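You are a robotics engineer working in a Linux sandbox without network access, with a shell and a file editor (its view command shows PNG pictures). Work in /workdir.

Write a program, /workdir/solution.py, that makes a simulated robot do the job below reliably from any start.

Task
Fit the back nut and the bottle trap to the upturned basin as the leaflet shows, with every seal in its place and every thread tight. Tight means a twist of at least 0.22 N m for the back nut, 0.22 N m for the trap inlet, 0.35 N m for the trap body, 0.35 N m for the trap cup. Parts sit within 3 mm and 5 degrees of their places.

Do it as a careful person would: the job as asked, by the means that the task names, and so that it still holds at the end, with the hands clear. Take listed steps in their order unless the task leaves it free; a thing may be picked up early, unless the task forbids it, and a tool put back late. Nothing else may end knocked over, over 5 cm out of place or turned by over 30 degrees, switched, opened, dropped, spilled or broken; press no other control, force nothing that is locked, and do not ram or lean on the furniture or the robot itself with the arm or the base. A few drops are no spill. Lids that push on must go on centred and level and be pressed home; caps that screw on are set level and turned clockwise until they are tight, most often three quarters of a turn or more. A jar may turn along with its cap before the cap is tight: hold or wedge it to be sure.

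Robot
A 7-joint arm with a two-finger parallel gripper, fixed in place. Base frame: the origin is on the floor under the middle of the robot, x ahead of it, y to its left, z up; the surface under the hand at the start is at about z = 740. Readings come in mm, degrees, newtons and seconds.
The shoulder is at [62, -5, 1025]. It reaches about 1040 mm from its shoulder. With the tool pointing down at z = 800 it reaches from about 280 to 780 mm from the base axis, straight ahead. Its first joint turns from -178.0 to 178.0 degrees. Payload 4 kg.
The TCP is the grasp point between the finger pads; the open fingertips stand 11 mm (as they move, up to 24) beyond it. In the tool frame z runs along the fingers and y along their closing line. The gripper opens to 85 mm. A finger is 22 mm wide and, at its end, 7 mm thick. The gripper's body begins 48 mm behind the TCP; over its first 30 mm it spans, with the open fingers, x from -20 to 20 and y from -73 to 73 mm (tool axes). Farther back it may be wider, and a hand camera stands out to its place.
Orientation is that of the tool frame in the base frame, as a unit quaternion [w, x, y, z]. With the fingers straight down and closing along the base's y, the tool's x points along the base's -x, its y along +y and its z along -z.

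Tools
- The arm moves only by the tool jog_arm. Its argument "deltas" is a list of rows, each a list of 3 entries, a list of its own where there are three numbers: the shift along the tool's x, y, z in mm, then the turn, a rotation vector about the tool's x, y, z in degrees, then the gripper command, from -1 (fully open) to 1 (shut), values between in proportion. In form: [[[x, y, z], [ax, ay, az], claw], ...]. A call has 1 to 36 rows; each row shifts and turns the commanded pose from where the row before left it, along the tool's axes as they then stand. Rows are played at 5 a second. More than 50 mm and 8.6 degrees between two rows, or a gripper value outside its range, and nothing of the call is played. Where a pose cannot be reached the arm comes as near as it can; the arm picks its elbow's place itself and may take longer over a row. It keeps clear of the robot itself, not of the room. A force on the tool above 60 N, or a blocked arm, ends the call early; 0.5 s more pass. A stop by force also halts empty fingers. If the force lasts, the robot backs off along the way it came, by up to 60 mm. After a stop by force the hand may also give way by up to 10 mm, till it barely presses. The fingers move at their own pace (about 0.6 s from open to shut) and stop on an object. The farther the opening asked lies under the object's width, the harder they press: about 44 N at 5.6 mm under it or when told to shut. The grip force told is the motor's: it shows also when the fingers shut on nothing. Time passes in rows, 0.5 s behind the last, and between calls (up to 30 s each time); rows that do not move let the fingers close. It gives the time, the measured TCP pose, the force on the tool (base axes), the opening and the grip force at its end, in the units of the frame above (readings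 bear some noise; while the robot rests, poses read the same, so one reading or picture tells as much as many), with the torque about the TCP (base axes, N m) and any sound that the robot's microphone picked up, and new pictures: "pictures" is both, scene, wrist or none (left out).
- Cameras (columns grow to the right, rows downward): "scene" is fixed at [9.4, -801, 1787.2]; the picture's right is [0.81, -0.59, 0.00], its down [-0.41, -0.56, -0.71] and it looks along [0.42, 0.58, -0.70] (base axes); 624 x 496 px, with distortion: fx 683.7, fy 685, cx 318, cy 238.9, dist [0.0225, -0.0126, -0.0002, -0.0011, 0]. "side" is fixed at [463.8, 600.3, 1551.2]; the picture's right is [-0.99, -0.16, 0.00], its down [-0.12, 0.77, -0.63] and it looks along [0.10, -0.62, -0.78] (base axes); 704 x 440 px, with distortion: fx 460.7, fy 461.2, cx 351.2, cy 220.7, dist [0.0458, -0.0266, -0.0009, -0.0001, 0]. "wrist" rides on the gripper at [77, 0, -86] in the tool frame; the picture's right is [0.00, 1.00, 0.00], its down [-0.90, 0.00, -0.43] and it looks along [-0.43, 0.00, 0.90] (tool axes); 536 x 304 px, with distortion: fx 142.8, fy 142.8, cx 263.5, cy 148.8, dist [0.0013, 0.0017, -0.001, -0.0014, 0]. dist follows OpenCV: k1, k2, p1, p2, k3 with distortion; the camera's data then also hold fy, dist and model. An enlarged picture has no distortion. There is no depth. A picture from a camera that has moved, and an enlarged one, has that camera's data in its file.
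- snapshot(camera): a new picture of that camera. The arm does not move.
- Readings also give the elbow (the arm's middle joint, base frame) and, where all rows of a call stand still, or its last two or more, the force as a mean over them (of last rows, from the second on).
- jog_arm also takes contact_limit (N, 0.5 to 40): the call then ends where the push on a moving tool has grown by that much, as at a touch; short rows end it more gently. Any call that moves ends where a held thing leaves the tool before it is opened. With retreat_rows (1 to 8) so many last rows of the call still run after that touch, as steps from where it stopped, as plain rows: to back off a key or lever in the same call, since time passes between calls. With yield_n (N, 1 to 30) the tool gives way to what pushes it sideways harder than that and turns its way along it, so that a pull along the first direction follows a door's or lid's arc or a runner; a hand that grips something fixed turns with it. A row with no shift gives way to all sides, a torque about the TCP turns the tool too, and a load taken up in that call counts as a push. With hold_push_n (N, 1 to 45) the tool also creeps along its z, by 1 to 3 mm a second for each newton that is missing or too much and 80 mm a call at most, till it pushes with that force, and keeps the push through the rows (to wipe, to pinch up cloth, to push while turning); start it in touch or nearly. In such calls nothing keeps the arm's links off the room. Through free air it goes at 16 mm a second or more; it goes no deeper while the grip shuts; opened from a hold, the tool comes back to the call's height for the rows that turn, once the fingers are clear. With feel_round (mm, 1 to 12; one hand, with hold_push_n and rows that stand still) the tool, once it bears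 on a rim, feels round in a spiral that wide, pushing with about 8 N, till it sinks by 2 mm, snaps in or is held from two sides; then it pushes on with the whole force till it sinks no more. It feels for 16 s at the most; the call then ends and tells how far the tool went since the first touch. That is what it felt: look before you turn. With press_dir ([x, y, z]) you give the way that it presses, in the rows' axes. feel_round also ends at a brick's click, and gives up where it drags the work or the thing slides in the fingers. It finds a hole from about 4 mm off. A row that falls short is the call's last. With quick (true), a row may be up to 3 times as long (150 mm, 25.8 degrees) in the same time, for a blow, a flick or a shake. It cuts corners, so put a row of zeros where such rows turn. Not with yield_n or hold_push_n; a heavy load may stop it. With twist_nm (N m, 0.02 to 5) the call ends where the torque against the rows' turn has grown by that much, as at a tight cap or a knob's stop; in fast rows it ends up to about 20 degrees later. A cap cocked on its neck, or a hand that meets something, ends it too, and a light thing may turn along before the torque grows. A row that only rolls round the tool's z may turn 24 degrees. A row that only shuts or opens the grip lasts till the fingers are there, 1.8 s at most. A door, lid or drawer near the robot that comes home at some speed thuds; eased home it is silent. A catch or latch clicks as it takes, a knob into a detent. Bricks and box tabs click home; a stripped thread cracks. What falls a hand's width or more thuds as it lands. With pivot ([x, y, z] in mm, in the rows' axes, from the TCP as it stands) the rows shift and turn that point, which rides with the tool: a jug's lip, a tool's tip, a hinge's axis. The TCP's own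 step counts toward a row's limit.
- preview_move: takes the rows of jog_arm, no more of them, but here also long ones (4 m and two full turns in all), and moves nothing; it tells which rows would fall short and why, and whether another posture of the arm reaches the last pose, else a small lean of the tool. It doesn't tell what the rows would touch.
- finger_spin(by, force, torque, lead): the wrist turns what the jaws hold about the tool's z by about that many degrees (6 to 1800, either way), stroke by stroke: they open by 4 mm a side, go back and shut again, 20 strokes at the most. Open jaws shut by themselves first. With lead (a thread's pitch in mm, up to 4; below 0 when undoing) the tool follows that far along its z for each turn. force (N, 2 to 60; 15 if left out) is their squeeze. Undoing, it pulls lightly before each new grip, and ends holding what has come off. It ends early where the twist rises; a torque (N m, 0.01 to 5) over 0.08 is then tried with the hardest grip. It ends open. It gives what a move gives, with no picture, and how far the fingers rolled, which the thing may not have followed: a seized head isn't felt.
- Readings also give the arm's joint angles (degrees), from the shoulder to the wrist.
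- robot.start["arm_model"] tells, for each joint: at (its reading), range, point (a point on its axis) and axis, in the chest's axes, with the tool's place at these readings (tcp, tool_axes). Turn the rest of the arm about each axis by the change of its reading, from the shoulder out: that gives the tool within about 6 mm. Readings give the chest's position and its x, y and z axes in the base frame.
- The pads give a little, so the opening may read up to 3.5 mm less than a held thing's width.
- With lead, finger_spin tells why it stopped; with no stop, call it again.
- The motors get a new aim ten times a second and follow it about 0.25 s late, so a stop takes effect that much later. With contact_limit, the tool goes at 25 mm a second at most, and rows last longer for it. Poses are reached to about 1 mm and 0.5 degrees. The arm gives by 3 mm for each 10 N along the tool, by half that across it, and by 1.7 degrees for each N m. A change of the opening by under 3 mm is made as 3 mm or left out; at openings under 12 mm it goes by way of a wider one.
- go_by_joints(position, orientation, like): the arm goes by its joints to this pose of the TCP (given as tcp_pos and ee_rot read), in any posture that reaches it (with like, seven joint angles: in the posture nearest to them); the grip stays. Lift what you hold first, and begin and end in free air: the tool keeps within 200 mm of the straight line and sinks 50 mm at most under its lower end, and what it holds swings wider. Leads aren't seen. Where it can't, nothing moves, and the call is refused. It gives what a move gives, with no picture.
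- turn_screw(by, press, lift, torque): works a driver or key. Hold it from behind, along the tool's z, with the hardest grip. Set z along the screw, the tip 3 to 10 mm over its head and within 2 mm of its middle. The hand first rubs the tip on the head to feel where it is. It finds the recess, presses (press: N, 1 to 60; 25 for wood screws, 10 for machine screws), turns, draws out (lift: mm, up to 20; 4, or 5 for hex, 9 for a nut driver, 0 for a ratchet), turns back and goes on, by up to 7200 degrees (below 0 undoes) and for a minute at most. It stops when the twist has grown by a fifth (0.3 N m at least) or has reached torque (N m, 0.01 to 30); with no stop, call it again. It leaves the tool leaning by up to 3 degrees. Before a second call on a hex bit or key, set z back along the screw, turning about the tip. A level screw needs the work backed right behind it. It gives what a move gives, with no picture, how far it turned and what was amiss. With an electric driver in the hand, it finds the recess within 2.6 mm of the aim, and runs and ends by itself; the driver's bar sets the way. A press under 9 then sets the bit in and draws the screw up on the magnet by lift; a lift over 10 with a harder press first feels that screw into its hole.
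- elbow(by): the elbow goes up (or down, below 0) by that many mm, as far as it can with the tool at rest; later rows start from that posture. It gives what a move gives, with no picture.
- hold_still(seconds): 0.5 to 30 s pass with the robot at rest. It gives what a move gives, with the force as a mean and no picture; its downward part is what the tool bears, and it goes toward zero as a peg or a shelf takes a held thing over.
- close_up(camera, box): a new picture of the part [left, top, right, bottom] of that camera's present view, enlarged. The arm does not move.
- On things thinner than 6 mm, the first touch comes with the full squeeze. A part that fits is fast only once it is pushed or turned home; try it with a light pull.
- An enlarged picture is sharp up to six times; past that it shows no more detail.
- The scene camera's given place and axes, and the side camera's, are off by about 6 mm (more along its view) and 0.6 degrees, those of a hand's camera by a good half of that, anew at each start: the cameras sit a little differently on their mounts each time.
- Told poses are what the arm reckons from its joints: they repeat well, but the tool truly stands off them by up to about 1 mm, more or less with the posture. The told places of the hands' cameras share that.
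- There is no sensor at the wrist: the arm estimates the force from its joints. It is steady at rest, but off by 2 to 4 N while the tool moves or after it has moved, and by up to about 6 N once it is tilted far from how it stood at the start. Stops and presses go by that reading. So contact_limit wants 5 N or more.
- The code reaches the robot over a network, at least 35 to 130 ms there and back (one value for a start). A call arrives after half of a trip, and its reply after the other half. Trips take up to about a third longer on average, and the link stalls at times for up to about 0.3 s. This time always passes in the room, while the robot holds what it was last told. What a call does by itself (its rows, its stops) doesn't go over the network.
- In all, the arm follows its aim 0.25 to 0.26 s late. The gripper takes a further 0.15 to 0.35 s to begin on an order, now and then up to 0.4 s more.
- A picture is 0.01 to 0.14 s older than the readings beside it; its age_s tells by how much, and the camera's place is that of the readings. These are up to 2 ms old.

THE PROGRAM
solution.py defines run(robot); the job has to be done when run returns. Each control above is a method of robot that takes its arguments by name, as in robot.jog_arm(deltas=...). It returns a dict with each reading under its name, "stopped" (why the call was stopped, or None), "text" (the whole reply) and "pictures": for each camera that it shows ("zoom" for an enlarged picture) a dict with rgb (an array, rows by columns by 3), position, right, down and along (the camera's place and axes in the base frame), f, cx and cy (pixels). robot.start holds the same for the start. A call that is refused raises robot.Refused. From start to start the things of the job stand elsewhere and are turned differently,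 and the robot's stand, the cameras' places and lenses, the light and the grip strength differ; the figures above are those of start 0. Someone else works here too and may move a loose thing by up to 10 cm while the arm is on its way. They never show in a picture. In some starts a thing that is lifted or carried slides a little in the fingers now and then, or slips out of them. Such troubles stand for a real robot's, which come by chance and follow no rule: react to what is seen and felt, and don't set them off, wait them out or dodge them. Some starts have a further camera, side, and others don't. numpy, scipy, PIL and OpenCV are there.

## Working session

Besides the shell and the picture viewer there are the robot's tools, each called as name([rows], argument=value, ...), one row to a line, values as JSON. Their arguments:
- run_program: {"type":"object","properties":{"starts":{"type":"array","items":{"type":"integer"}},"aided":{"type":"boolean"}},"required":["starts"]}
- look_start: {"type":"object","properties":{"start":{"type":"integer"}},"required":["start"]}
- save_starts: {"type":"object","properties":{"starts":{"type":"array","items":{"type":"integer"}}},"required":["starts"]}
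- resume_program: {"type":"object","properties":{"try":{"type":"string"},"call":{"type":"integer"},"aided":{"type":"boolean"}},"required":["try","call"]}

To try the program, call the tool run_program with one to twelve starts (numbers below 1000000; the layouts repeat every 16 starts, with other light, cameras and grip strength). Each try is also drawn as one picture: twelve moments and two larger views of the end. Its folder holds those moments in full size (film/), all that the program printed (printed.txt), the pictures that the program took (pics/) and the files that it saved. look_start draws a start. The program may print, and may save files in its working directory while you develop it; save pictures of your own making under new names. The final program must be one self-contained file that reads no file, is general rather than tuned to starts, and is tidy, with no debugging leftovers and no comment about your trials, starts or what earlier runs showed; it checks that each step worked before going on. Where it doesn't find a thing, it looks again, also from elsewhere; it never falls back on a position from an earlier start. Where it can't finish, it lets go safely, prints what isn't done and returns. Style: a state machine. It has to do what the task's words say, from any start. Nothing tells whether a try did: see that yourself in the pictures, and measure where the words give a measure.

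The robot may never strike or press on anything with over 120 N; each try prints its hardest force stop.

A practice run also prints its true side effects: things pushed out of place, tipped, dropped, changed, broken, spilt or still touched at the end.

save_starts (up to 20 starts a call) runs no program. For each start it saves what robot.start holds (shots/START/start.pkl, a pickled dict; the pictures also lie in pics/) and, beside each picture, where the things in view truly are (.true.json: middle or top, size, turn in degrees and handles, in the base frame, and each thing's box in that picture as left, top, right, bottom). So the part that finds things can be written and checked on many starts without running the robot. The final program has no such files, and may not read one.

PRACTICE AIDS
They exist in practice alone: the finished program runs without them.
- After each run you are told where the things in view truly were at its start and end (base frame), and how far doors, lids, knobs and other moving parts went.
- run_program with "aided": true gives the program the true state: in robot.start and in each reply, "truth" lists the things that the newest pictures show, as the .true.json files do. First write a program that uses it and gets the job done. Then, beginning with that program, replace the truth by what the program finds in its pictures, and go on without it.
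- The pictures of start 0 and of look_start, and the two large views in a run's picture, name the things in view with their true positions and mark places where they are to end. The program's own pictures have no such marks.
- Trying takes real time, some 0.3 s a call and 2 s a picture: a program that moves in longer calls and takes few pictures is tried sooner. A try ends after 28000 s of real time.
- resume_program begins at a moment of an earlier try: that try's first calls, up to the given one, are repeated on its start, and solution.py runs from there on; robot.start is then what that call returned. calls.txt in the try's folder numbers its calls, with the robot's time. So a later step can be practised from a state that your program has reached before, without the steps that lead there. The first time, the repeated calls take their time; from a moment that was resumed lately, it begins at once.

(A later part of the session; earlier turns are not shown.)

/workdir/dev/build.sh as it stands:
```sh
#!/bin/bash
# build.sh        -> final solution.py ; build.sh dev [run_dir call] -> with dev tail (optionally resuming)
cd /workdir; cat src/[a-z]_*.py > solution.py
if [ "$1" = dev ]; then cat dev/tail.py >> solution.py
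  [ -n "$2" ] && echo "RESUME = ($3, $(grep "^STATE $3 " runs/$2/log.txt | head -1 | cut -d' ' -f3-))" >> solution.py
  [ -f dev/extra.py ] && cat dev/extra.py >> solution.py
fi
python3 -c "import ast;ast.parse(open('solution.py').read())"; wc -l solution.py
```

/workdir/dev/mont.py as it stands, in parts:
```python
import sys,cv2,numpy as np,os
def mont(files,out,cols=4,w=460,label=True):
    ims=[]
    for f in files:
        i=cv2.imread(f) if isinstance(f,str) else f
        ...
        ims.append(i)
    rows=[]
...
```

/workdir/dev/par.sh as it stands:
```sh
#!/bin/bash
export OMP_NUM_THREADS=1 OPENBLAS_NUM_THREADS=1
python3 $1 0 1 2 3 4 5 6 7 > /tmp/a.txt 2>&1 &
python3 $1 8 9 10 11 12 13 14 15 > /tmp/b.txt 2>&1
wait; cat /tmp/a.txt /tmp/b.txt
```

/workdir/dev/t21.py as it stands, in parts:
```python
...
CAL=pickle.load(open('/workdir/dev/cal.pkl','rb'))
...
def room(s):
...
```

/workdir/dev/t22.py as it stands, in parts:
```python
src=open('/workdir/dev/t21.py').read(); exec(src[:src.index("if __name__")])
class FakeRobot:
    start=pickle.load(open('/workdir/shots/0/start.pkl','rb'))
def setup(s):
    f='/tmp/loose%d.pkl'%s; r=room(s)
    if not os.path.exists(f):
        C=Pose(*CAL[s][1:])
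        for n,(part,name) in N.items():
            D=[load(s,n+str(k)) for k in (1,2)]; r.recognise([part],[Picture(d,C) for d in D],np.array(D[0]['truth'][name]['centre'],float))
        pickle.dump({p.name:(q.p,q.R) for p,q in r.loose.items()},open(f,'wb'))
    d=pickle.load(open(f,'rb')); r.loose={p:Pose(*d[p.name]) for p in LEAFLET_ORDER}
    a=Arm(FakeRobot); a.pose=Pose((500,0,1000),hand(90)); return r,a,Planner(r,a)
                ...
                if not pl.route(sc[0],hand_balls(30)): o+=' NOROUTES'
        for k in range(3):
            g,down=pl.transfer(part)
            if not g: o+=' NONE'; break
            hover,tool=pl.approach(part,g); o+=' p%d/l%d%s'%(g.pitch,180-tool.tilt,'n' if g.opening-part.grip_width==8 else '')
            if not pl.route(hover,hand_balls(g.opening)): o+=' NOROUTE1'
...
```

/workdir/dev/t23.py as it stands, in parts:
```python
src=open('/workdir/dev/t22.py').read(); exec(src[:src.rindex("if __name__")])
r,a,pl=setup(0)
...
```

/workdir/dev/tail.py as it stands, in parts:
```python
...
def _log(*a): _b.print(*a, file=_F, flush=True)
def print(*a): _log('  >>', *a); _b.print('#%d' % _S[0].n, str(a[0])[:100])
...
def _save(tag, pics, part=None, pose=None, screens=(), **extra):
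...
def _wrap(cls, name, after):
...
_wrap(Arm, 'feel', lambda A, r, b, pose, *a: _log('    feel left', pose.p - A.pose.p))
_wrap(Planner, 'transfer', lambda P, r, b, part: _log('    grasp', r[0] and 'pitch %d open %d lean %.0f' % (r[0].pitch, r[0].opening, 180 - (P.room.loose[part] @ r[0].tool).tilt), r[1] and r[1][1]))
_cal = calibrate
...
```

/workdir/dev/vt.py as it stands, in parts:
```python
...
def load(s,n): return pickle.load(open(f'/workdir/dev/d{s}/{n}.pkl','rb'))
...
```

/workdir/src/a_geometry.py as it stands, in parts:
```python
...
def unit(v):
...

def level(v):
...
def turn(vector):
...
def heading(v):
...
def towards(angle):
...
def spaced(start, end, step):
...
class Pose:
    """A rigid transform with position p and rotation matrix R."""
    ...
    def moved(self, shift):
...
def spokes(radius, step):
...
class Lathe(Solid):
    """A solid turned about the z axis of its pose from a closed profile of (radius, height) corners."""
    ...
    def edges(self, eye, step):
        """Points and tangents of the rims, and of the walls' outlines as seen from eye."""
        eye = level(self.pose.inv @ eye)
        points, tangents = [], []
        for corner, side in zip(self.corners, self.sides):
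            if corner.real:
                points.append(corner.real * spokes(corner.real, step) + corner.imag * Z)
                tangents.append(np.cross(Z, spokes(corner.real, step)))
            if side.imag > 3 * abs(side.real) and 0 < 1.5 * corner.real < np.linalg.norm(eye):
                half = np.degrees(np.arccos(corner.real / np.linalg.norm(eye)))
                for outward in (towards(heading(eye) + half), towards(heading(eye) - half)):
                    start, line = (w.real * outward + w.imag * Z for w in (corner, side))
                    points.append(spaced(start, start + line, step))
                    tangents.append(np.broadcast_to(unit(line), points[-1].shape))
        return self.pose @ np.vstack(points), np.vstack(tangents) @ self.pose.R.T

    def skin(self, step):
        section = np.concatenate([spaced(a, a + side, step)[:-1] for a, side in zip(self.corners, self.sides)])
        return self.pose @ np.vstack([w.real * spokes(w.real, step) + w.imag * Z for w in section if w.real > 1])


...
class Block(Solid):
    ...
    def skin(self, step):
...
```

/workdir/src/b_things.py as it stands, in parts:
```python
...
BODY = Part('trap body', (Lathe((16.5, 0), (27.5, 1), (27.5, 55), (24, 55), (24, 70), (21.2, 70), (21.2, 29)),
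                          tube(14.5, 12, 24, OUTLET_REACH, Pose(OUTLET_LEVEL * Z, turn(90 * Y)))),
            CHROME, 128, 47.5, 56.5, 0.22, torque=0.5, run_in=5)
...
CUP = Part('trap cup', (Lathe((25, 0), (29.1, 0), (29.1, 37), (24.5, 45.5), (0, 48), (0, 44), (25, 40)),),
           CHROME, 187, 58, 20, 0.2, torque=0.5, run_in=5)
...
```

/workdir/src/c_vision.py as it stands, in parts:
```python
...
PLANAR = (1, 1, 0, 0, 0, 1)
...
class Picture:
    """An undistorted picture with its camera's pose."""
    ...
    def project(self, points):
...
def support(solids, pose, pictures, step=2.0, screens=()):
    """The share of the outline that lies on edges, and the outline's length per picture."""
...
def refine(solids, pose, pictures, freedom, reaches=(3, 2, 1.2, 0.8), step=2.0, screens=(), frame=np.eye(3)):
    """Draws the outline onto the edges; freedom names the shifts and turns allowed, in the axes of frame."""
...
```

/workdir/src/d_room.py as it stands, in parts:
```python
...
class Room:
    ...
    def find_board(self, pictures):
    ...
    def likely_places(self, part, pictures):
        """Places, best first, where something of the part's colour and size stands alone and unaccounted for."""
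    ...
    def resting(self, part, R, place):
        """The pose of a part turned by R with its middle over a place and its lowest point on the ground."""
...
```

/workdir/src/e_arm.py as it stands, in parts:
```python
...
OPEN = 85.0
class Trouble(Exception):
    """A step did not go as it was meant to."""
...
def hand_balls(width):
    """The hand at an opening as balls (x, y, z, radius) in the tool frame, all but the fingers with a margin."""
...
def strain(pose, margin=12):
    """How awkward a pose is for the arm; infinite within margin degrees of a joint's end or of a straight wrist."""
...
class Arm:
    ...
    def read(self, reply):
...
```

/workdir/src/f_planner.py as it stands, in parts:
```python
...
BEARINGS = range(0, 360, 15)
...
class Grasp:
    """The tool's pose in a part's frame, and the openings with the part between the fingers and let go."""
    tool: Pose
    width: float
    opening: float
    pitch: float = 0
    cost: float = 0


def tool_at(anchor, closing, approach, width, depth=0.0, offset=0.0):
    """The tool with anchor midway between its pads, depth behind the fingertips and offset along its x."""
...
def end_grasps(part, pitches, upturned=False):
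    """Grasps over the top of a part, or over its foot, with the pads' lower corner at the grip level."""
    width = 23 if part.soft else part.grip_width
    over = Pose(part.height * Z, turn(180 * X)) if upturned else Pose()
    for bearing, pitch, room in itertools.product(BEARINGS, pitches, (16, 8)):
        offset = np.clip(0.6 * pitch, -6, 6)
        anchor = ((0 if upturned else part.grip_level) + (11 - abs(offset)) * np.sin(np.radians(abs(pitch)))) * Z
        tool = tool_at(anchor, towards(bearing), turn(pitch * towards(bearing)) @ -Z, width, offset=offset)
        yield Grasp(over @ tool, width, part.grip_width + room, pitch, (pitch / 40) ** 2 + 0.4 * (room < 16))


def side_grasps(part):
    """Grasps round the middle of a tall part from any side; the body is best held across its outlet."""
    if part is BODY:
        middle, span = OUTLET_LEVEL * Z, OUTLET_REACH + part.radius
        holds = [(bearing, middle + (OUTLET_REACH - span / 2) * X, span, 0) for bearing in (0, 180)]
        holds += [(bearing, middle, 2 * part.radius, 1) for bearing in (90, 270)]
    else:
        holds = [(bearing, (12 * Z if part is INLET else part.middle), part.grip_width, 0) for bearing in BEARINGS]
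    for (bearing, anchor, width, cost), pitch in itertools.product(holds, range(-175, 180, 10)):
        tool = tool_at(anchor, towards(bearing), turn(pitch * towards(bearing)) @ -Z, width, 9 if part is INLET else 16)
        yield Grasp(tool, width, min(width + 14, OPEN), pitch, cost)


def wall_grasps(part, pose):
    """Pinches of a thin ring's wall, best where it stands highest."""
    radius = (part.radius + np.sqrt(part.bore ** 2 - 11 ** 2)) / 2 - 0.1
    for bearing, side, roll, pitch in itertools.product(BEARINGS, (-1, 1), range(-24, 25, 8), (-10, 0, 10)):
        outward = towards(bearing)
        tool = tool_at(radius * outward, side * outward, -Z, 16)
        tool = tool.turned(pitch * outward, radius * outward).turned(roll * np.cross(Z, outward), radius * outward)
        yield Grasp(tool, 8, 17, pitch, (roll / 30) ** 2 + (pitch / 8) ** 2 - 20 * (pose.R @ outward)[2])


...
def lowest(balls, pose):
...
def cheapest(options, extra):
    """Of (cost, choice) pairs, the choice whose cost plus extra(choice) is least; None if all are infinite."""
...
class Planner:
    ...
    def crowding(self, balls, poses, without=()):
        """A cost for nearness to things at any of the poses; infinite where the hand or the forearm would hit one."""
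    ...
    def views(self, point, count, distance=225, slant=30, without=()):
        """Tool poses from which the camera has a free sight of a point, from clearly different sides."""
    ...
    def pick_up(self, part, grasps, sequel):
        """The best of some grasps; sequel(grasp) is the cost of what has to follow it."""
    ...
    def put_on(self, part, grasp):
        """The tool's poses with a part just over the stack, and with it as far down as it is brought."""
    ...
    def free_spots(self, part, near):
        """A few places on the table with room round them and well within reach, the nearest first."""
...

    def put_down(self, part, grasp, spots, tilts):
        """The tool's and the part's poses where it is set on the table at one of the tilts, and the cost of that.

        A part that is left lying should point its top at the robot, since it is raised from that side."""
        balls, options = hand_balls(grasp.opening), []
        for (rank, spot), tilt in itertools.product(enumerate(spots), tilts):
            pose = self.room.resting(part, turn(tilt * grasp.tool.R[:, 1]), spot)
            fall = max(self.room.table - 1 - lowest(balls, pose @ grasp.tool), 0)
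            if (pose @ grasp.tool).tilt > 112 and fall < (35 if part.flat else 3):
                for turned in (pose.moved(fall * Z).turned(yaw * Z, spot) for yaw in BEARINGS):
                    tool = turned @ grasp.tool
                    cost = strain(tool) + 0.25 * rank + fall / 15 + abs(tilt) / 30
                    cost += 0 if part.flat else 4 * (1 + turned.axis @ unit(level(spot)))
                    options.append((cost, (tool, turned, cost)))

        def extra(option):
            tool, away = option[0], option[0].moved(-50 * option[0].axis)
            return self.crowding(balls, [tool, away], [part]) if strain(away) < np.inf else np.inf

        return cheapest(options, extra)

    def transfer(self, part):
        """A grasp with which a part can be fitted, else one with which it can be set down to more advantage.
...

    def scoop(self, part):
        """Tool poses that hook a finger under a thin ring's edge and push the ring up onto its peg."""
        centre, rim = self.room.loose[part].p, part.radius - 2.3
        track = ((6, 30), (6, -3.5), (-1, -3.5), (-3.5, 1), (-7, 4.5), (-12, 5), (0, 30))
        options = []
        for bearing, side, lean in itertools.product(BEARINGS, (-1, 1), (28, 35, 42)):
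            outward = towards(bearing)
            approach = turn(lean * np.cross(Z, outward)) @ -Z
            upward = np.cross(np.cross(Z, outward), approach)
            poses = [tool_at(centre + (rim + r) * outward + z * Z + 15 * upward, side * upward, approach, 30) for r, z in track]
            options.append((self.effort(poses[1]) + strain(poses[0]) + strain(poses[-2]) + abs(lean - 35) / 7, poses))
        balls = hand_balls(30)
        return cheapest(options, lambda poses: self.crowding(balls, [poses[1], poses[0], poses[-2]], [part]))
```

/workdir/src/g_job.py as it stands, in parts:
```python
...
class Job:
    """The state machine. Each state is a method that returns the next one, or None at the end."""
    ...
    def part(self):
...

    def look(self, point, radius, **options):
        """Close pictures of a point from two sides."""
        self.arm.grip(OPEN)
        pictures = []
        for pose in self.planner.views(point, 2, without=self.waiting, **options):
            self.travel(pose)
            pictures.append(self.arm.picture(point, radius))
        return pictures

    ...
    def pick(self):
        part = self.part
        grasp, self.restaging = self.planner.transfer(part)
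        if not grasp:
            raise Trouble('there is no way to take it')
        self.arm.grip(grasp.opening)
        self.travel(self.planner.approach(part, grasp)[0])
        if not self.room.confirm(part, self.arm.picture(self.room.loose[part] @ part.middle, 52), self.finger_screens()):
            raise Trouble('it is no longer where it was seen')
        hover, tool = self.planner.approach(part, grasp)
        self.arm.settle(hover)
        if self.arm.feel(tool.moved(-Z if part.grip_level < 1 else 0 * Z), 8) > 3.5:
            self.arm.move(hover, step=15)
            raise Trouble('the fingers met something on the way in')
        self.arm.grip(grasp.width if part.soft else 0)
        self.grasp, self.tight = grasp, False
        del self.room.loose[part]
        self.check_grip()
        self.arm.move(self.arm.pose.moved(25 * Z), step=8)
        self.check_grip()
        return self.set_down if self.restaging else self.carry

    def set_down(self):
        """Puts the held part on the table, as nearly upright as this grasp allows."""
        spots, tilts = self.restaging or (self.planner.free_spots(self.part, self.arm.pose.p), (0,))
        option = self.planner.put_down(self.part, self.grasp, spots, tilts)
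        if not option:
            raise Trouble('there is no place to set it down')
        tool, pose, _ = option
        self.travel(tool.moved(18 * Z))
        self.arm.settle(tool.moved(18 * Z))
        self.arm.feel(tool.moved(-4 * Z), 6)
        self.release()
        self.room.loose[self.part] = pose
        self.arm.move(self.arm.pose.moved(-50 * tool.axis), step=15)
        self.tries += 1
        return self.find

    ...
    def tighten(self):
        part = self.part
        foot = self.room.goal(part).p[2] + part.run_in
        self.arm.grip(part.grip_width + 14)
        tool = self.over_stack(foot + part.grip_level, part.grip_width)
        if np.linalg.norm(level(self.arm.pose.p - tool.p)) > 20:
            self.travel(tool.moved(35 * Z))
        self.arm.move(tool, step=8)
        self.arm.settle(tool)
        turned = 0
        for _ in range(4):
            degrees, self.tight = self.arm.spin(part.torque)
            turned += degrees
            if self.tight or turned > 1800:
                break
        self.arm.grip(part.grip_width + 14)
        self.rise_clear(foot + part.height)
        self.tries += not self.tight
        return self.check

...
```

```bash
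cd /workdir; python3 - <<'EOF'
s=open('src/f_planner.py').read()
old=s[s.index("    def put_down("):s.index("    def scoop(")]
new='''    def put_down(self, part, grasp, spots, attitudes):
        """The tool's and the part's poses where it is set on the table in one of the attitudes, and the cost of that.

        A tall part that is left lying should lie across the arm, which can then lean over its end to raise it."""
        balls, options = hand_balls(grasp.opening), []
        for (rank, spot), R in itertools.product(enumerate(spots), attitudes):
            pose = self.room.resting(part, R, spot)
            fall = max(self.room.table - 1 - lowest(balls, pose @ grasp.tool), 0)
            if (pose @ grasp.tool).tilt > 112 and fall < (35 if part.flat else 3):
                for turned in (pose.moved(fall * Z).turned(yaw * Z, spot) for yaw in BEARINGS):
                    tool = turned @ grasp.tool
                    cost = strain(tool) + 0.25 * rank + fall / 15
                    cost += pose.tilt / 30 if part.flat else 12 * (turned.axis @ unit(level(spot))) ** 2
                    options.append((cost, (tool, turned, cost)))

        def extra(option):
            tool, away = option[0], option[0].moved(-50 * option[0].axis)
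            return self.crowding(balls, [tool, away], [part]) if strain(away) < np.inf else np.inf

        return cheapest(options, extra)

    def grasp_to_fit(self, part):
        """A grasp with which a part can go straight onto the stack, or None."""
        pose = self.room.loose[part]
        grasps = wall_grasps(part, pose) if part.thin else end_grasps(part, (0,) if part is BODY else range(-24, 25, 8))
        return self.pick_up(part, grasps, lambda grasp: 0 if self.put_on(part, grasp) else np.inf)

    def grasp_to_shift(self, part):
        """A grasp with which a part can be set down upright, or else nearer to upright, or else somewhere handier.

        Returns the grasp, and the spots and attitudes to set it down in."""
        pose = self.room.loose[part]
        if part.flat:
            grasps = [grasp for upturned in (False, True) for grasp in end_grasps(part, range(-60, 61, 12), upturned)]
        else:
            grasps = list(end_grasps(part, range(-40, 41, 8)) if pose.tilt < 50 else side_grasps(part))
        spots = self.free_spots(part, pose.p)
        tilts = (-55, -40, 40, 55) if part.flat else (-90, 90)
        for attitudes in (lambda grasp: [np.eye(3)],
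                          lambda grasp: [turn(tilt * grasp.tool.R[:, 1]) for tilt in tilts if abs(grasp.tool.R[2, 1]) < 0.1],
                          lambda grasp: [pose.R]):
            costs = {}

            def sequel(grasp):
                key = (grasp.opening, *(tuple(np.round((R @ grasp.tool.R)[2], 2)) for R in attitudes(grasp)))
                if key not in costs:
                    option = self.put_down(part, grasp, spots, attitudes(grasp))
                    costs[key] = option[2] if option else np.inf
                return costs[key]

            best = self.pick_up(part, grasps, sequel)
            if best:
                return best, (spots, attitudes(best))
        raise Trouble('there is no way to take it')

'''
s=s.replace(old,new)
s=s.replace('''    """Grasps round the middle of a tall part from any side; the body is best held across its outlet."""''','''    """Grasps of a tall part from any side, round its middle or by its ends; the body is best held across its outlet."""''')
s=s.replace('''        yield Grasp(tool, width, min(width + 14, OPEN), pitch, cost)
''','''        yield Grasp(tool, width, min(width + 14, OPEN), cost)
    for bearing, side in itertools.product(BEARINGS, (-1, 1)):
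        if part is not BODY or 30 < bearing < 330:
            yield Grasp(tool_at(part.middle, side * Z, -towards(bearing), part.height), part.height, part.height + 14, 2)
''').replace("    pitch: float = 0\n","").replace("part.grip_width + room, pitch, ","part.grip_width + room, ").replace("8, 17, pitch, ","8, 17, ")
open('src/f_planner.py','w').write(s)
s=open('src/g_job.py').read()
s=s.replace('''        grasp, self.restaging = self.planner.transfer(part)
        if not grasp:
            raise Trouble('there is no way to take it')
''','''        grasp, self.restaging = self.planner.grasp_to_fit(part), None
        if not grasp:
            grasp, self.restaging = self.planner.grasp_to_shift(part)
''').replace("spots, tilts = self.restaging or (self.planner.free_spots(self.part, self.arm.pose.p), (0,))","spots, attitudes = self.restaging or (self.planner.free_spots(self.part, self.arm.pose.p), [np.eye(3)])").replace("self.grasp, spots, tilts)","self.grasp, spots, attitudes)")
open('src/g_job.py','w').write(s)
s=open('dev/t22.py').read()
s=s.replace("g,down=pl.transfer(part)\n","g,down=transfer(pl,part)\n").replace("' p%d/l%d%s'%(g.pitch,","' w%d p%d/l%d%s'%(g.width,180-g.tool.tilt,").replace("def setup","""def transfer(pl,part):
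    g=pl.grasp_to_fit(part)
    try: return (g,None) if g else pl.grasp_to_shift(part)
    except Trouble: return None,None
def setup""").replace("range(3):\n            g","range(4):\n            g")
open('dev/t22.py','w').write(s)
s=open('dev/tail.py').read()
i=s.index("_wrap(Planner, 'transfer'"); j=s.index('\n',i)
s=s[:i]+"_wrap(Planner, 'pick_up', lambda P, r, b, part, *a: _log('    grasp', r and 'pitch %d open %d lean %.0f' % (180 - r.tool.tilt, r.opening, 180 - (P.room.loose[part] @ r.tool).tilt)))"+s[j:]
open('dev/tail.py','w').write(s)
EOF
dev/build.sh dev; dev/par.sh dev/t22.py | sed 's/ .*| bod/ bod/'
```

```text
1615 solution.py
0 bod w77 p85/l4>t89/l5 w77 p45/l45>t0/l45 w47 p0/l0 | tub w31 p0/l0 | gre w8 p16/l4 | cup w58 p0/l0 8s
1 bod w77 p94/l5>t89/l5 w77 p45/l45>t0/l45 w47 p0/l0 | tub w31 p0/l0 | gre w8 p8/l4 | cup w58 p24/l24 8s
2 bod w77 p45/l45>t0/l45 w47 p0/l0 | tub w31 p0/l0 | gre w8 p8/l3 | cup w58 p0/l0 7s
3 bod w77 p45/l45>t0/l45 w47 p0/l0 | tub w31 p0/l0 | gre w8 p8/l4 | cup w58 p0/l0 8s
4 bod w77 p65/l25>t0/l65 w47 p0/l0 | tub w31 p0/l0 | gre w8 p8/l4 | cup w58 p0/l0 8s
5 bod w77 p65/l25>t0/l65 w47 p0/l0 | tub w31 p0/l0 | gre w8 p8/l4 | cup w58 p8/l8 8s
6 bod w77 p55/l35>t0/l55 w47 p0/l0 | tub w31 p0/l0 | gre w8 p8/l4 | cup w58 p32/l32>t0/l32 w58 p0/l0 7s
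7 bod w77 p104/l15>t89/l15 w77 p45/l45>t0/l45 w47 p0/l0 | tub w31 p0/l0 | gre w8 p8/l3 | cup w58 p0/l0 8s
8 bod w77 p85/l5>t89/l5 w77 p45/l45>t0/l45 w47 p0/l0 | tub w31 p0/l0 | gre w8 p8/l4 | cup w58 p16/l15 8s
9 bod w77 p45/l45>t0/l45 w47 p0/l0 | tub w31 p8/l7 | gre w8 p8/l4 | cup w58 p8/l8 7s
10 bod w77 p45/l45>t0/l45 w47 p0/l0 | tub w31 p8/l7 | gre w8 p8/l4 | cup w58 p0/l0 7s
11 bod w70 p90/l30>t90/l30 w77 p45/l45>t0/l45 w47 p0/l0 | tub w31 p0/l0 | gre w8 p8/l3 | cup w58 p0/l0 8s
12 bod w77 p55/l35>t0/l55 w47 p0/l0 | tub w31 p24/l23 | gre w8 p8/l4 | cup w58 p0/l0 8s
13 bod w77 p85/l5>t89/l5 w77 p45/l45>t0/l45 w47 p0/l0 | tub w31 p0/l0 | gre w8 p8/l3 | cup w58 p0/l0 7s
14 bod w77 p45/l44>t0/l45 w47 p0/l0 | tub w31 p0/l0 | gre w8 p8/l4 | cup w58 p8/l8 7s
15 bod w77 p45/l45>t0/l45 w47 p0/l0 | tub w31 p8/l7 | gre w8 p16/l5 | cup w58 p0/l0 7s
```

run_program(starts=[0], aided=true)

```text
start 0: the program ran to its end; ended at 971 s after 412 calls; force stops 0; side effects: none; picture: runs/030_start0/film.png
truly, at the start (base frame, mm): thick black washer middle [571.0, 219.0, 764.0], turned -92.0 degrees; white washer middle [664.0, 316.0, 762.0], turned -92.0 degrees; blue seal middle [475.0, 61.0, 745.0], turned 49.0 degrees; red seal middle [574.0, 319.0, 762.0], turned -92.0 degrees; dip tube middle [512.0, -140.0, 770.0], turned 90.0 degrees; green seal middle [751.0, 213.0, 762.0], turned -92.0 degrees; back nut middle [623.0, 139.0, 747.0], turned 149.0 degrees; trap inlet middle [668.0, -427.0, 763.0], turned -65.0 degrees; trap body middle [571.0, -342.0, 767.0], turned 109.0 degrees; trap cup middle [496.0, -227.0, 764.0], turned -95.0 degrees
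truly, at the end (base frame, mm): thick black washer middle [718.0, -50.0, 814.0], turned -93.0 degrees; white washer middle [664.0, 316.0, 762.0], turned -92.0 degrees; blue seal middle [475.0, 61.0, 745.0], turned 49.0 degrees; red seal middle [574.0, 319.0, 762.0], turned -92.0 degrees; dip tube middle [512.0, -140.0, 770.0], turned 90.0 degrees; green seal middle [751.0, 213.0, 762.0], turned -92.0 degrees; back nut middle [623.0, 139.0, 747.0], turned 149.0 degrees; trap inlet middle [668.0, -427.0, 763.0], turned -65.0 degrees; trap body middle [571.0, -342.0, 767.0], turned 109.0 degrees; trap cup middle [496.0, -227.0, 764.0], turned -95.0 degrees
#412 Not done: white washer, back nut, blue seal, trap inlet, red seal, trap body, dip tube, green seal, 
calls 412 clock 971 cpu 450
```

```bash
cd /workdir; dev/lg 030_start0 | head -70; ls runs/030_start0 | head -40 | tr '\n' ' '
```

```text
#0 t0 BEGIN black w85.1 tries0
#1 t4 SURVEY black w85.1 tries0
#11 t15 CALIBRATE black w85.1 tries0
    cal 7 [717.4 -50.6 854.7] [ 3.4 -0.2 -0.5] [ 0.2  0.3 -0.2] 0.19
    feel left [ 0.   0.1 -9.9]
    cal 7 [717.4 -50.6 854.5] [ 3.4 -0.3 -0.4] [ 0.2  0.2 -0.2] 0.19
#32 t52 SEARCH black w31.7 tries0
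    z001 board [660.  265.5 739.8]
    z002 recognise nut [622.9 137.5 739.8] 0.33 err[-0.1 -1.5  0.3] tilt0/0
    z003 recognise blue [475.   59.9 739.8] 0.56 err[-0.  -1.1  0.3] tilt0/0
    z004 recognise red [573.6 317.4 759.8] 0.57 err[-0.4 -1.6  0.3] tilt0/0
    z005 recognise green [750.2 211.7 759.8] 0.59 err[-0.8 -1.3 -0.2] tilt0/0
    z006 recognise cup [ 496.3 -227.1  739.8] 0.15 err[ 0.3 -0.1 -0.2] tilt0/0
    z007 recognise body [ 541.6 -365.7  767.2] 0.28 err[-0.  -1.6  0. ] tilt90/90 yaw109/109
    z008 recognise inlet [ 667.6 -427.4  739.8] 0.35 err[-0.4 -0.4  0.3] tilt0/0
    z009 recognise inlet [666.6 317.7 748.9] 0.21 err[ -3.7 734.7   7. ] tilt26/0
    z010 recognise cup [ 249.1 -459.3  774.2] 0.19 err[-247.1 -255.7   15.4] tilt77/0
    z011 recognise cup [ 246.1 -106.   779.5] 0.21 err[-226.6  120.9    9.9] tilt104/0
    z012 recognise tube [ 511.5 -141.7  739.8] 0.65 err[-0.5 -1.7 -0.2] tilt0/0
    z013 recognise black [570.4 217.8 759.8] 0.53 err[-0.6 -1.2 -0.2] tilt0/0
    z014 recognise - [ 262.  -532.   754.8] None None
    z015 recognise - [ 262.  -488.   754.8] None None
    z016 recognise - [ 306.  -508.   754.8] None None
    z017 recognise - [ 262.  -420.   754.8] None None
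    z018 recognise - [ 514.  -228.   754.8] None None
#101 t286 FIND black w84.7 tries0
    z019 recognise black [570.5 217.5 759.8] 0.55 err[-0.5 -1.5 -0.2] tilt0/0
#105 t293 PICK black w84.7 tries0
    grasp pitch 0 open 71 lean 0
    z020 confirm True [-0.4  0.1 -0. ] 0.52 err[-1.  -1.4 -0.2] tilt0/0
    feel left [ 0.4 -0.2  0. ]
#114 t305 CARRY black w55.7 tries0
    z021 in_hand [-1.5  0.   1.3] [-0.  -3.1  0. ] 0.36 err[-2.4  1.2 -2.3] tilt3/0 exp err[-1.2  0.4 -1. ] tilt0/0
#119 t312 PLACE black w55.7 tries0
    feel left [  0.9  -0.1 -45.3]
     ! jog_arm ['stopped in row 5: it sank and bears again, or is held from two sides; the commanded pose is now the measured o'] stopped in row 5: it sank and bears again, or is held from t
    feel left [ 1.1 -1.2 -1.6]
#128 t328 CHECK black w71.5 tries0
    z022 on_stack [-0.  -0.5  0.9] 0.53 err[-0.6 -1.1  0.8] tilt1/0
#133 t333 FIND white w85.1 tries0
#133 t333 SURVEY white w85.1 tries0
#143 t349 SEARCH white w85.1 tries0
    z023 board [659.7 265.5 739.8]
    z024 recognise - [ 262.  -532.   754.8] None None
    z025 recognise - [ 262.  -484.   754.8] None None
    z026 recognise - [ 302.  -504.   754.8] None None
    z027 recognise - [ 514.  -236.   754.8] None None
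    z028 recognise - [ 306.  -564.   754.8] None None
#163 t394 CHECK white w85.1 tries2
    z029 on_stack None -1.00 err[  53.4 -366.6   57.8] tilt0/0
#167 t405 SURVEY white w85.1 tries2
#177 t422 SEARCH white w85.1 tries2
    z030 board [662.3 265.  739.8]
    z031 recognise - [ 674.  -424.   754.8] None None
    z032 recognise - [402.  648.  754.8] None None
    z033 recognise - [ 622.  -440.   754.8] None None
    z034 recognise - [446.  612.  754.8] None None
    z035 recognise - [ 350.  -676.   754.8] None None
#197 t485 CHECK white w85.1 tries4
    z036 on_stack None -1.00 err[  53.4 -366.6   57.8] tilt0/0
#201 t496 SURVEY white w85.1 tries4
#215 t518 SEARCH white w85.1 tries4
    z037 board [663.3 262.7 739.8]
    z038 recognise - [254.  400.  754.8] None None
    z039 recognise - [254.  448.  754.8] None None
    z040 recognise - [ 506.  -224.   754.8] None None
    z041 recognise - [202.  400.  754.8] None None
    z042 recognise - [198.  448.  754.8] None None
#236 t573 CHECK white w85.1 tries6
    z043 on_stack None -1.00 err[  53.4 -366.6   57.8] tilt0/0
calls.txt film film.png log.txt pics printed.txt solution.py z001_sur.jpg z001_sur.pkl z002_rec_nut.jpg z002_rec_nut.pkl z003_rec_blue.jpg z003_rec_blue.pkl z004_rec_red.jpg z004_rec_red.pkl z005_rec_green.jpg z005_rec_green.pkl z006_rec_cup.jpg z006_rec_cup.pkl z007_rec_body.jpg z007_rec_body.pkl z008_rec_inlet.jpg z008_rec_inlet.pkl z009_rec_inlet.jpg z009_rec_inlet.pkl z010_rec_cup.jpg z010_rec_cup.pkl z011_rec_cup.jpg z011_rec_cup.pkl z012_rec_tube.jpg z012_rec_tube.pkl z013_rec_black.jpg z013_rec_black.pkl z014_rec_white.jpg z014_rec_white.pkl z015_rec_white.jpg z015_rec_white.pkl z016_rec_white.jpg z016_rec_white.pkl z017_rec_white.jpg 
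```

```bash
cd /workdir; R=runs/030_start0; python3 dev/mont.py 2 900 $R/z006*.jpg $R/z007*.jpg $R/z009*.jpg $R/z010*.jpg $R/z011*.jpg $R/z022*.jpg; cp pics/v.png pics/v1.png;  python3 dev/mont.py 2 800 $R/z020*.jpg $R/z021*.jpg
```

```text
(no output)
```

View /workdir/pics/v1.png

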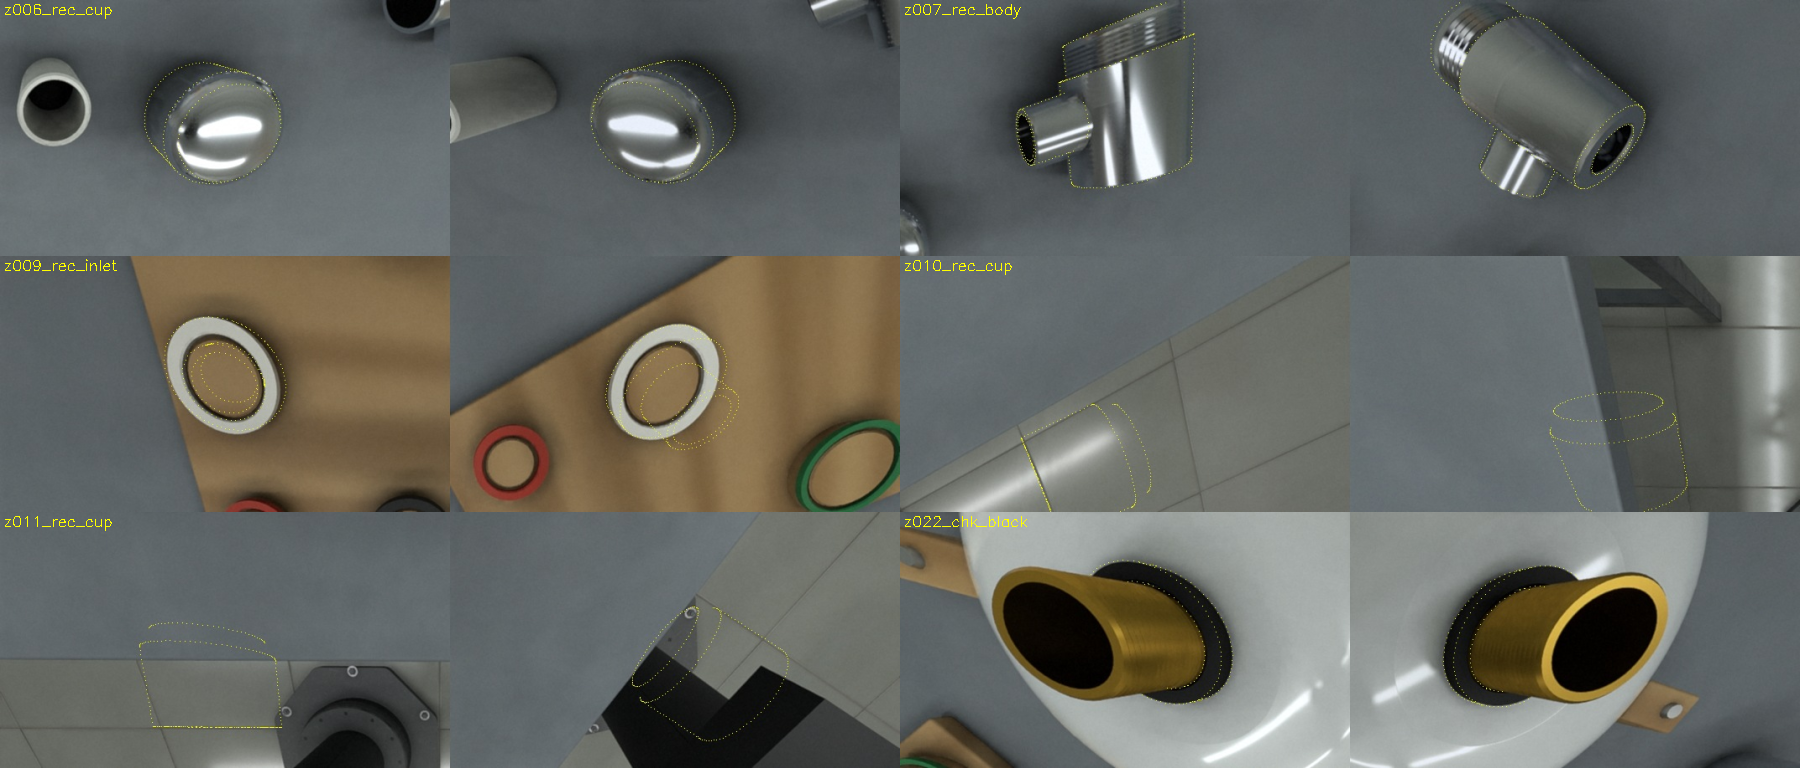

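View /workdir/pics/v.png

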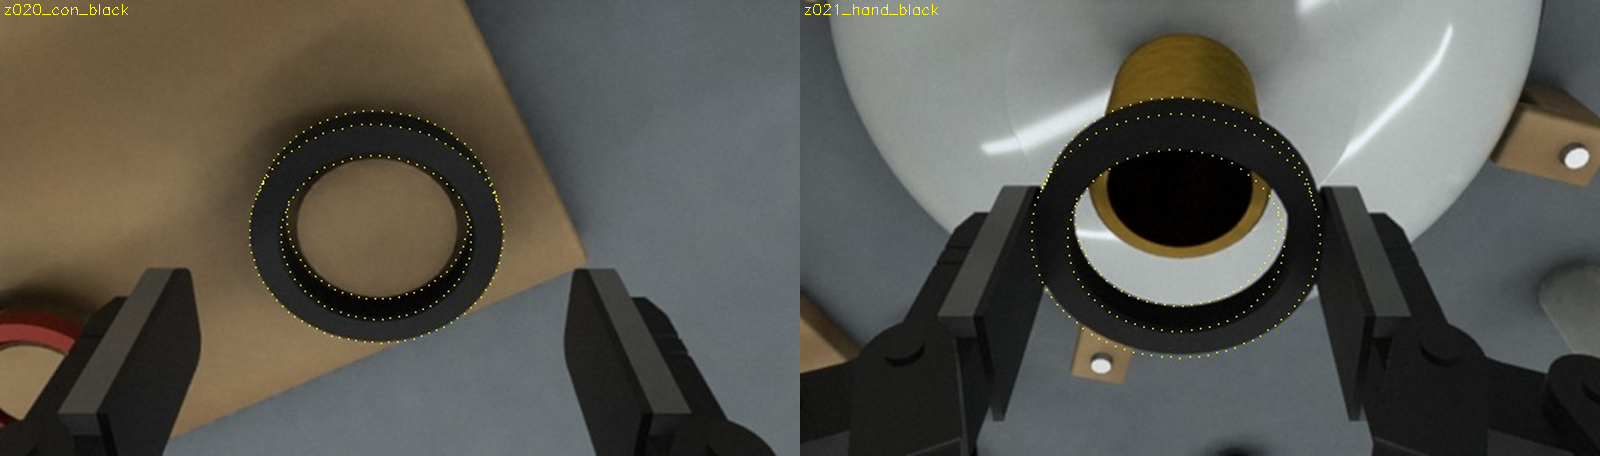

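```bash
cd /workdir; python3 - <<'EOF'
s=open('src/a_geometry.py').read()
old=s[s.index('        """Points and tangents of the rims, and'):s.index("    def skin(self, step):\n        section")]
new='''        """Points and tangents of the sharp rims, and of the outline as seen from eye."""
        eye = self.pose.inv @ eye
        points, tangents = [], []
        for corner, side, before in zip(self.corners, self.sides, np.roll(self.sides, 1)):
            if corner.real:
                outward = spokes(corner.real, step)
                sight = outward @ eye + 1j * eye[2] - corner
                kept = (abs(np.angle(side / before, deg=True)) > 50) | ((sight / side).imag * (sight / before).imag < 0)
                points.append(corner.real * outward[kept] + corner.imag * Z)
                tangents.append(np.cross(Z, outward[kept]))
            if side.imag > max(2, abs(side.real) / 2):
                grazing = (corner.real + (eye[2] - corner.imag) * side.real / side.imag) / (np.linalg.norm(level(eye)) + 1e-6)
                for half in np.degrees(np.arccos([grazing])) * (-1, 1) if abs(grazing) < 0.7 else ():
                    start, line = (w.real * towards(heading(eye) + half) + w.imag * Z for w in (corner, side))
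                    points.append(spaced(start, start + line, step))
                    tangents.append(np.broadcast_to(unit(line), points[-1].shape))
        return self.pose @ np.vstack(points), np.vstack(tangents) @ self.pose.R.T

'''
s=s.replace(old,new); open('src/a_geometry.py','w').write(s)
EOF
cat > dev/t24.py <<'EOF'
src=open('/workdir/dev/t22.py').read(); exec(src[:src.rindex("if __name__")])
D=[]
for s in range(16):
    r,a,pl=setup(s); D.append((r.loose[CUP],[Picture(load(s,'cup%d'%k),Pose(*CAL[s][1:])) for k in range(3)]))
def score(prof):
    so=(Lathe((25,0),*prof,(0,44),(25,40)),); o=[]
    for q,P in D:
        q=refine(so,q,P,PLANAR,(1.5,1,.8)); o.append(support(so,q,P))
    return np.mean(o,0),np.min(o,0)[0]
def prof(R,z0,rr,z1,top,n=4):
    a=np.linspace(0,np.pi/2,n+1)
    return [(R,0)]+[(R-rr+rr*np.cos(t),z0+(z1-z0)*np.sin(t)) for t in a]+[(0,top)]
print(score([(29.1,0),(29.1,37),(24.5,45.5),(0,48)]))
for R,z0,rr,z1 in [(29.1,37,8,47),(29.1,40,8,48),(29.1,40,6,46),(29.1,38,12,48),(29.1,36,12,47),(29.1,40,14,48),(29.1,42,5,47),(29.1,40,28,48),(28.8,40,8,48),(29.1,36,8,44)]:
    print(R,z0,rr,z1,score(prof(R,z0,rr,z1,48)))
EOF
python3 dev/t24.py
```

```text
(array([  0.23, 378.71]), np.float64(0.17937196077218914))
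29.1 37 8 47 (array([  0.18, 258.33]), np.float64(0.10261908149890642))
29.1 40 8 48 (array([  0.15, 265.67]), np.float64(0.08922671405085486))
29.1 40 6 46 (array([  0.16, 264.17]), np.float64(0.09257380119412378))
29.1 38 12 48 (array([  0.18, 260.5 ]), np.float64(0.10578624433381786))
29.1 36 12 47 (array([  0.2, 261. ]), np.float64(0.12927023142270305))
29.1 40 14 48 (array([  0.17, 263.25]), np.float64(0.09788011561133907))
29.1 42 5 47 (array([  0.14, 258.04]), np.float64(0.08392157020728067))
29.1 40 28 48 (array([  0.18, 256.67]), np.float64(0.10620552209035664))
28.8 40 8 48 (array([  0.17, 263.46]), np.float64(0.10207596306038011))
29.1 36 8 44 (array([  0.21, 259.42]), np.float64(0.13137603470159426))
```

```bash
cd /workdir; cat > dev/t25.py <<'EOF'
src=open('/workdir/dev/t24.py').read(); exec(src[:src.index("def score")])
ims=[]
for s,k in ((6,0),(6,1),(1,1),(8,2),(10,1),(14,2)):
    q,P=D[s]; p=P[k]; u,v=p.project(q@(24*Z)).astype(int); sl=np.s_[max(v-130,0):v+130,max(u-130,0):u+130]
    ims.append(cv2.resize(p.rgb[:,:,::-1][sl],(520,520),interpolation=cv2.INTER_CUBIC))
mont(ims,'/workdir/pics/v.png',3,520)
EOF
python3 dev/t25.py; ls runs/023_start3 | tr '\n' ' ' | head -c 900
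```

```text
b_1.pkl b_1.png b_2.pkl b_2.png b_s0.pkl b_s0.png b_s1.pkl b_s1.png b_t.pkl b_t.png b_u.pkl b_u.png c_1.pkl c_1.png c_2.pkl c_2.png c_s0.pkl c_s0.png c_u.pkl c_u.png calls.txt f0.pkl f0.png f1.pkl f1.png f2.pkl f2.png f3.pkl f3.png f4.pkl f4.png f5.pkl f5.png film film.png pics printed.txt solution.py t_06.pkl t_06.png t_1.pkl t_1.png t_20.pkl t_20.png t_38.pkl t_38.png t_t.pkl t_t.png t_u.pkl t_u.png 
```

View /workdir/pics/v.png

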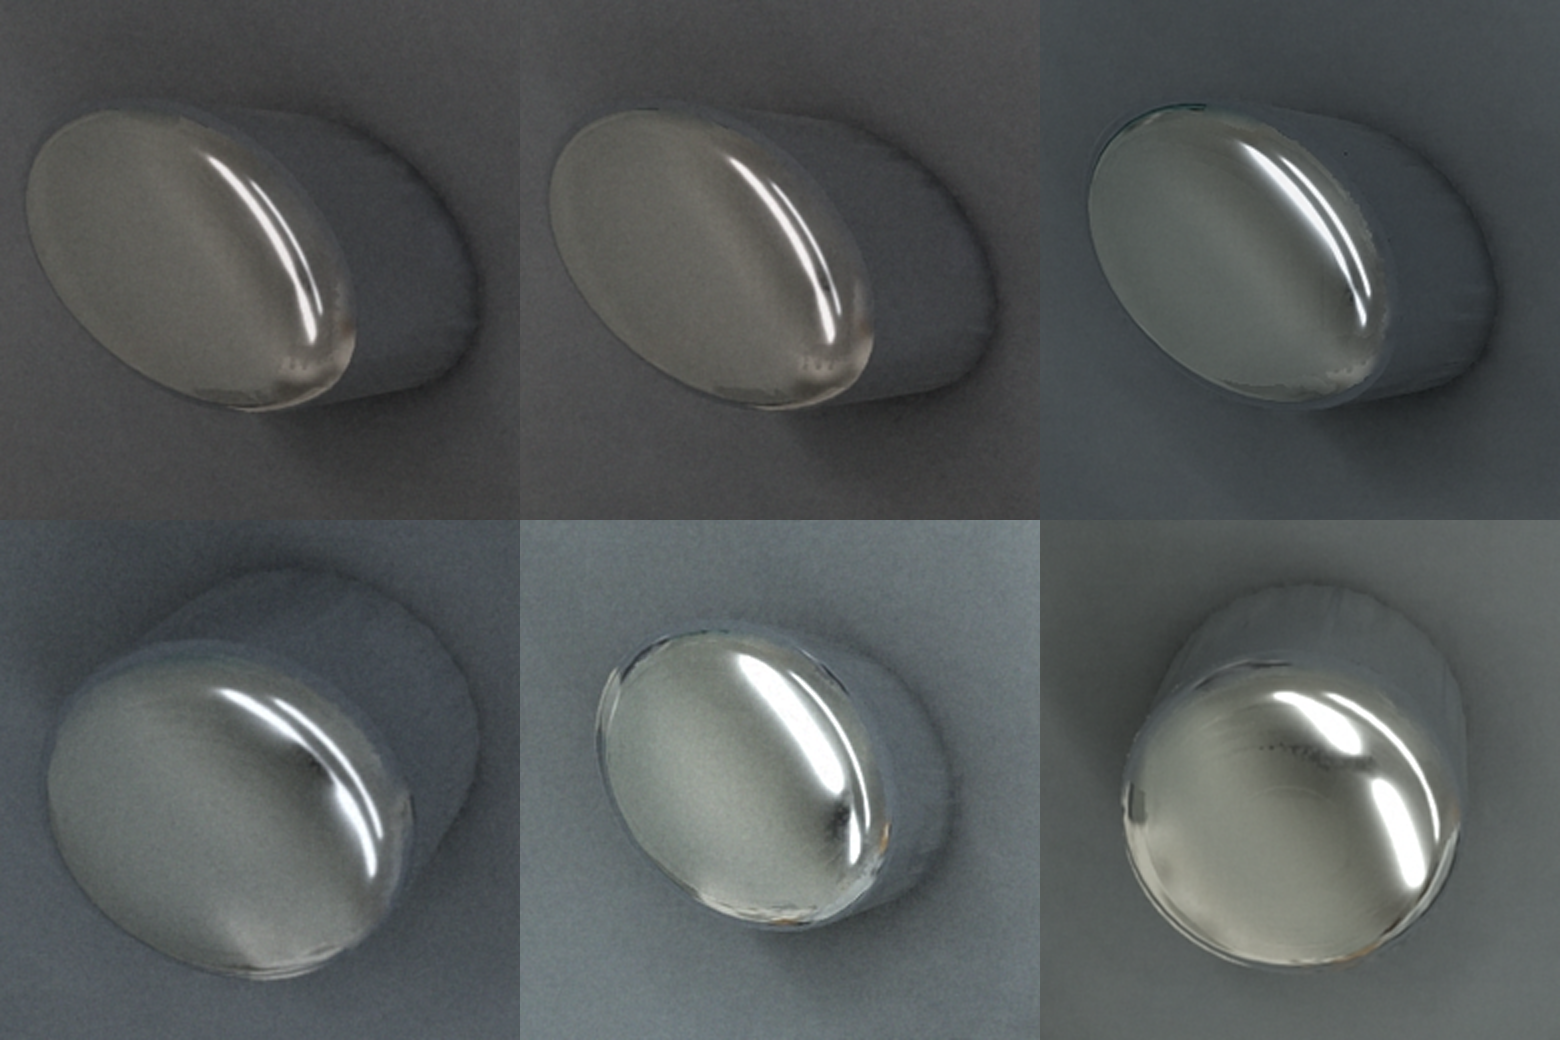

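```bash
cd /workdir; cat > dev/t26.py <<'EOF'
src=open('/workdir/dev/t24.py').read(); exec(src[:src.index("def score")])
TR=[np.array(load(s,'cup0')['truth']['trap cup']['centre'],float) for s in range(16)]
class Mirror(Lathe):
    def edges(self, eye, step):
        pts,tan=super().edges(eye,step); R,z0,rr,z1,dip=self.par
        out=spokes(R,step); ang=np.radians(np.arange(5,86,2.))
        P=(R-rr+rr*np.sin(ang))[None,:,None]*out[:,None]+(z0+(z1-z0)*np.cos(ang))[None,:,None]*Z
        Nn=unit((np.sin(ang)/rr)[None,:,None]*out[:,None]+(np.cos(ang)/(z1-z0))[None,:,None]*Z)
        d=unit(P-eye); refl=d-2*(d*Nn).sum(-1,keepdims=True)*Nn
        k=np.abs(refl[...,2]+dip).argmin(1); H=P[np.arange(len(k)),k]
        keep=pts[:,2]<self.cut
        return np.vstack([pts[keep],H+.3*Z]),np.vstack([tan[keep],np.cross(Z,out)])
def mk(R,z0,rr,z1,dip,cut=99):
    a=np.linspace(0,np.pi/2,4); m=Mirror((25,0),(R,0),*[(R-rr+rr*np.cos(t),z0+(z1-z0)*np.sin(t)) for t in a],(0,48),(0,44),(25,36)); m.par=(R,z0,rr,z1,dip); m.cut=cut; return (m,)
def score(so):
    o=[]; e=[]
    for (q,P),t in zip(D,TR):
        q=refine(so,q,P,PLANAR,(2,1.5,1,.8)); o.append(support(so,q,P)); e.append((q.p-t)[:2])
    return np.mean(o,0),'%.2f'%np.min(o,0)[0],np.mean(e,0),np.std(e,0)
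print(score(CUP.solids))
for p in [(29.1,37,8,47,.05),(29.1,38,12,48,.05),(29.1,36,12,47,.05),(29.1,36,8,45,.05),(29.1,34,14,47,.05),(29.1,36,28,48,.05),(29.1,38,28,48,.05),(29.1,34,28,48,.05),(29.1,39,6,45,.05),(29.1,36,12,47,.05,36)]:
    print(p,score(mk(*p)))
EOF
python3 dev/t26.py
```

```text
(array([  0.23, 378.62]), '0.18', array([ 0.14, -0.34]), array([0.88, 0.99]))
(29.1, 37, 8, 47, 0.05) (array([  0.19, 445.04]), '0.15', array([-0.52, -0.21]), array([0.8 , 1.21]))
(29.1, 38, 12, 48, 0.05) (array([  0.2 , 446.08]), '0.15', array([-0.36, -0.19]), array([0.77, 1.13]))
(29.1, 36, 12, 47, 0.05) (array([  0.22, 443.33]), '0.17', array([ 0.12, -0.29]), array([0.83, 0.99]))
(29.1, 36, 8, 45, 0.05) (array([  0.22, 443.92]), '0.17', array([-0.06, -0.19]), array([0.84, 1.13]))
(29.1, 34, 14, 47, 0.05) (array([  0.21, 442.75]), '0.17', array([ 0.58, -0.44]), array([1.05, 0.92]))
(29.1, 36, 28, 48, 0.05) (array([  0.22, 435.25]), '0.16', array([ 0.67, -0.39]), array([1.07, 1.  ]))
(29.1, 38, 28, 48, 0.05) (array([  0.22, 437.96]), '0.16', array([ 0.03, -0.39]), array([0.95, 1.17]))
(29.1, 34, 28, 48, 0.05) (array([  0.2 , 430.42]), '0.13', array([ 0.84, -0.56]), array([1.06, 0.99]))
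(29.1, 39, 6, 45, 0.05) (array([  0.19, 444.46]), '0.14', array([-0.77, -0.41]), array([0.89, 1.2 ]))
(29.1, 36, 12, 47, 0.05, 36) (array([  0.23, 305.25]), '0.18', array([ 0.31, -0.17]), array([0.89, 0.96]))
```

```bash
cd /workdir; python3 - <<'EOF'
s=open('src/g_job.py').read()
s=s.replace('''    def look(self, point, radius, **options):
        """Close pictures of a point from two sides."""''','''    def look(self, point, radius, **options):
        """Close pictures of a point from three sides."""''').replace("self.planner.views(point, 2,","self.planner.views(point, 3,")
open('src/g_job.py','w').write(s)
EOF
cat > dev/extra.py <<'EOF'
def _search(self):
    self.room.find_board(self.pictures)
    for place in self.room.likely_places(CUP, self.pictures)[:9]:
        _save('neg', self.look(place, 68), place=place)
Job.search = _search
EOF
dev/build.sh dev
```

```text
1623 solution.py
```

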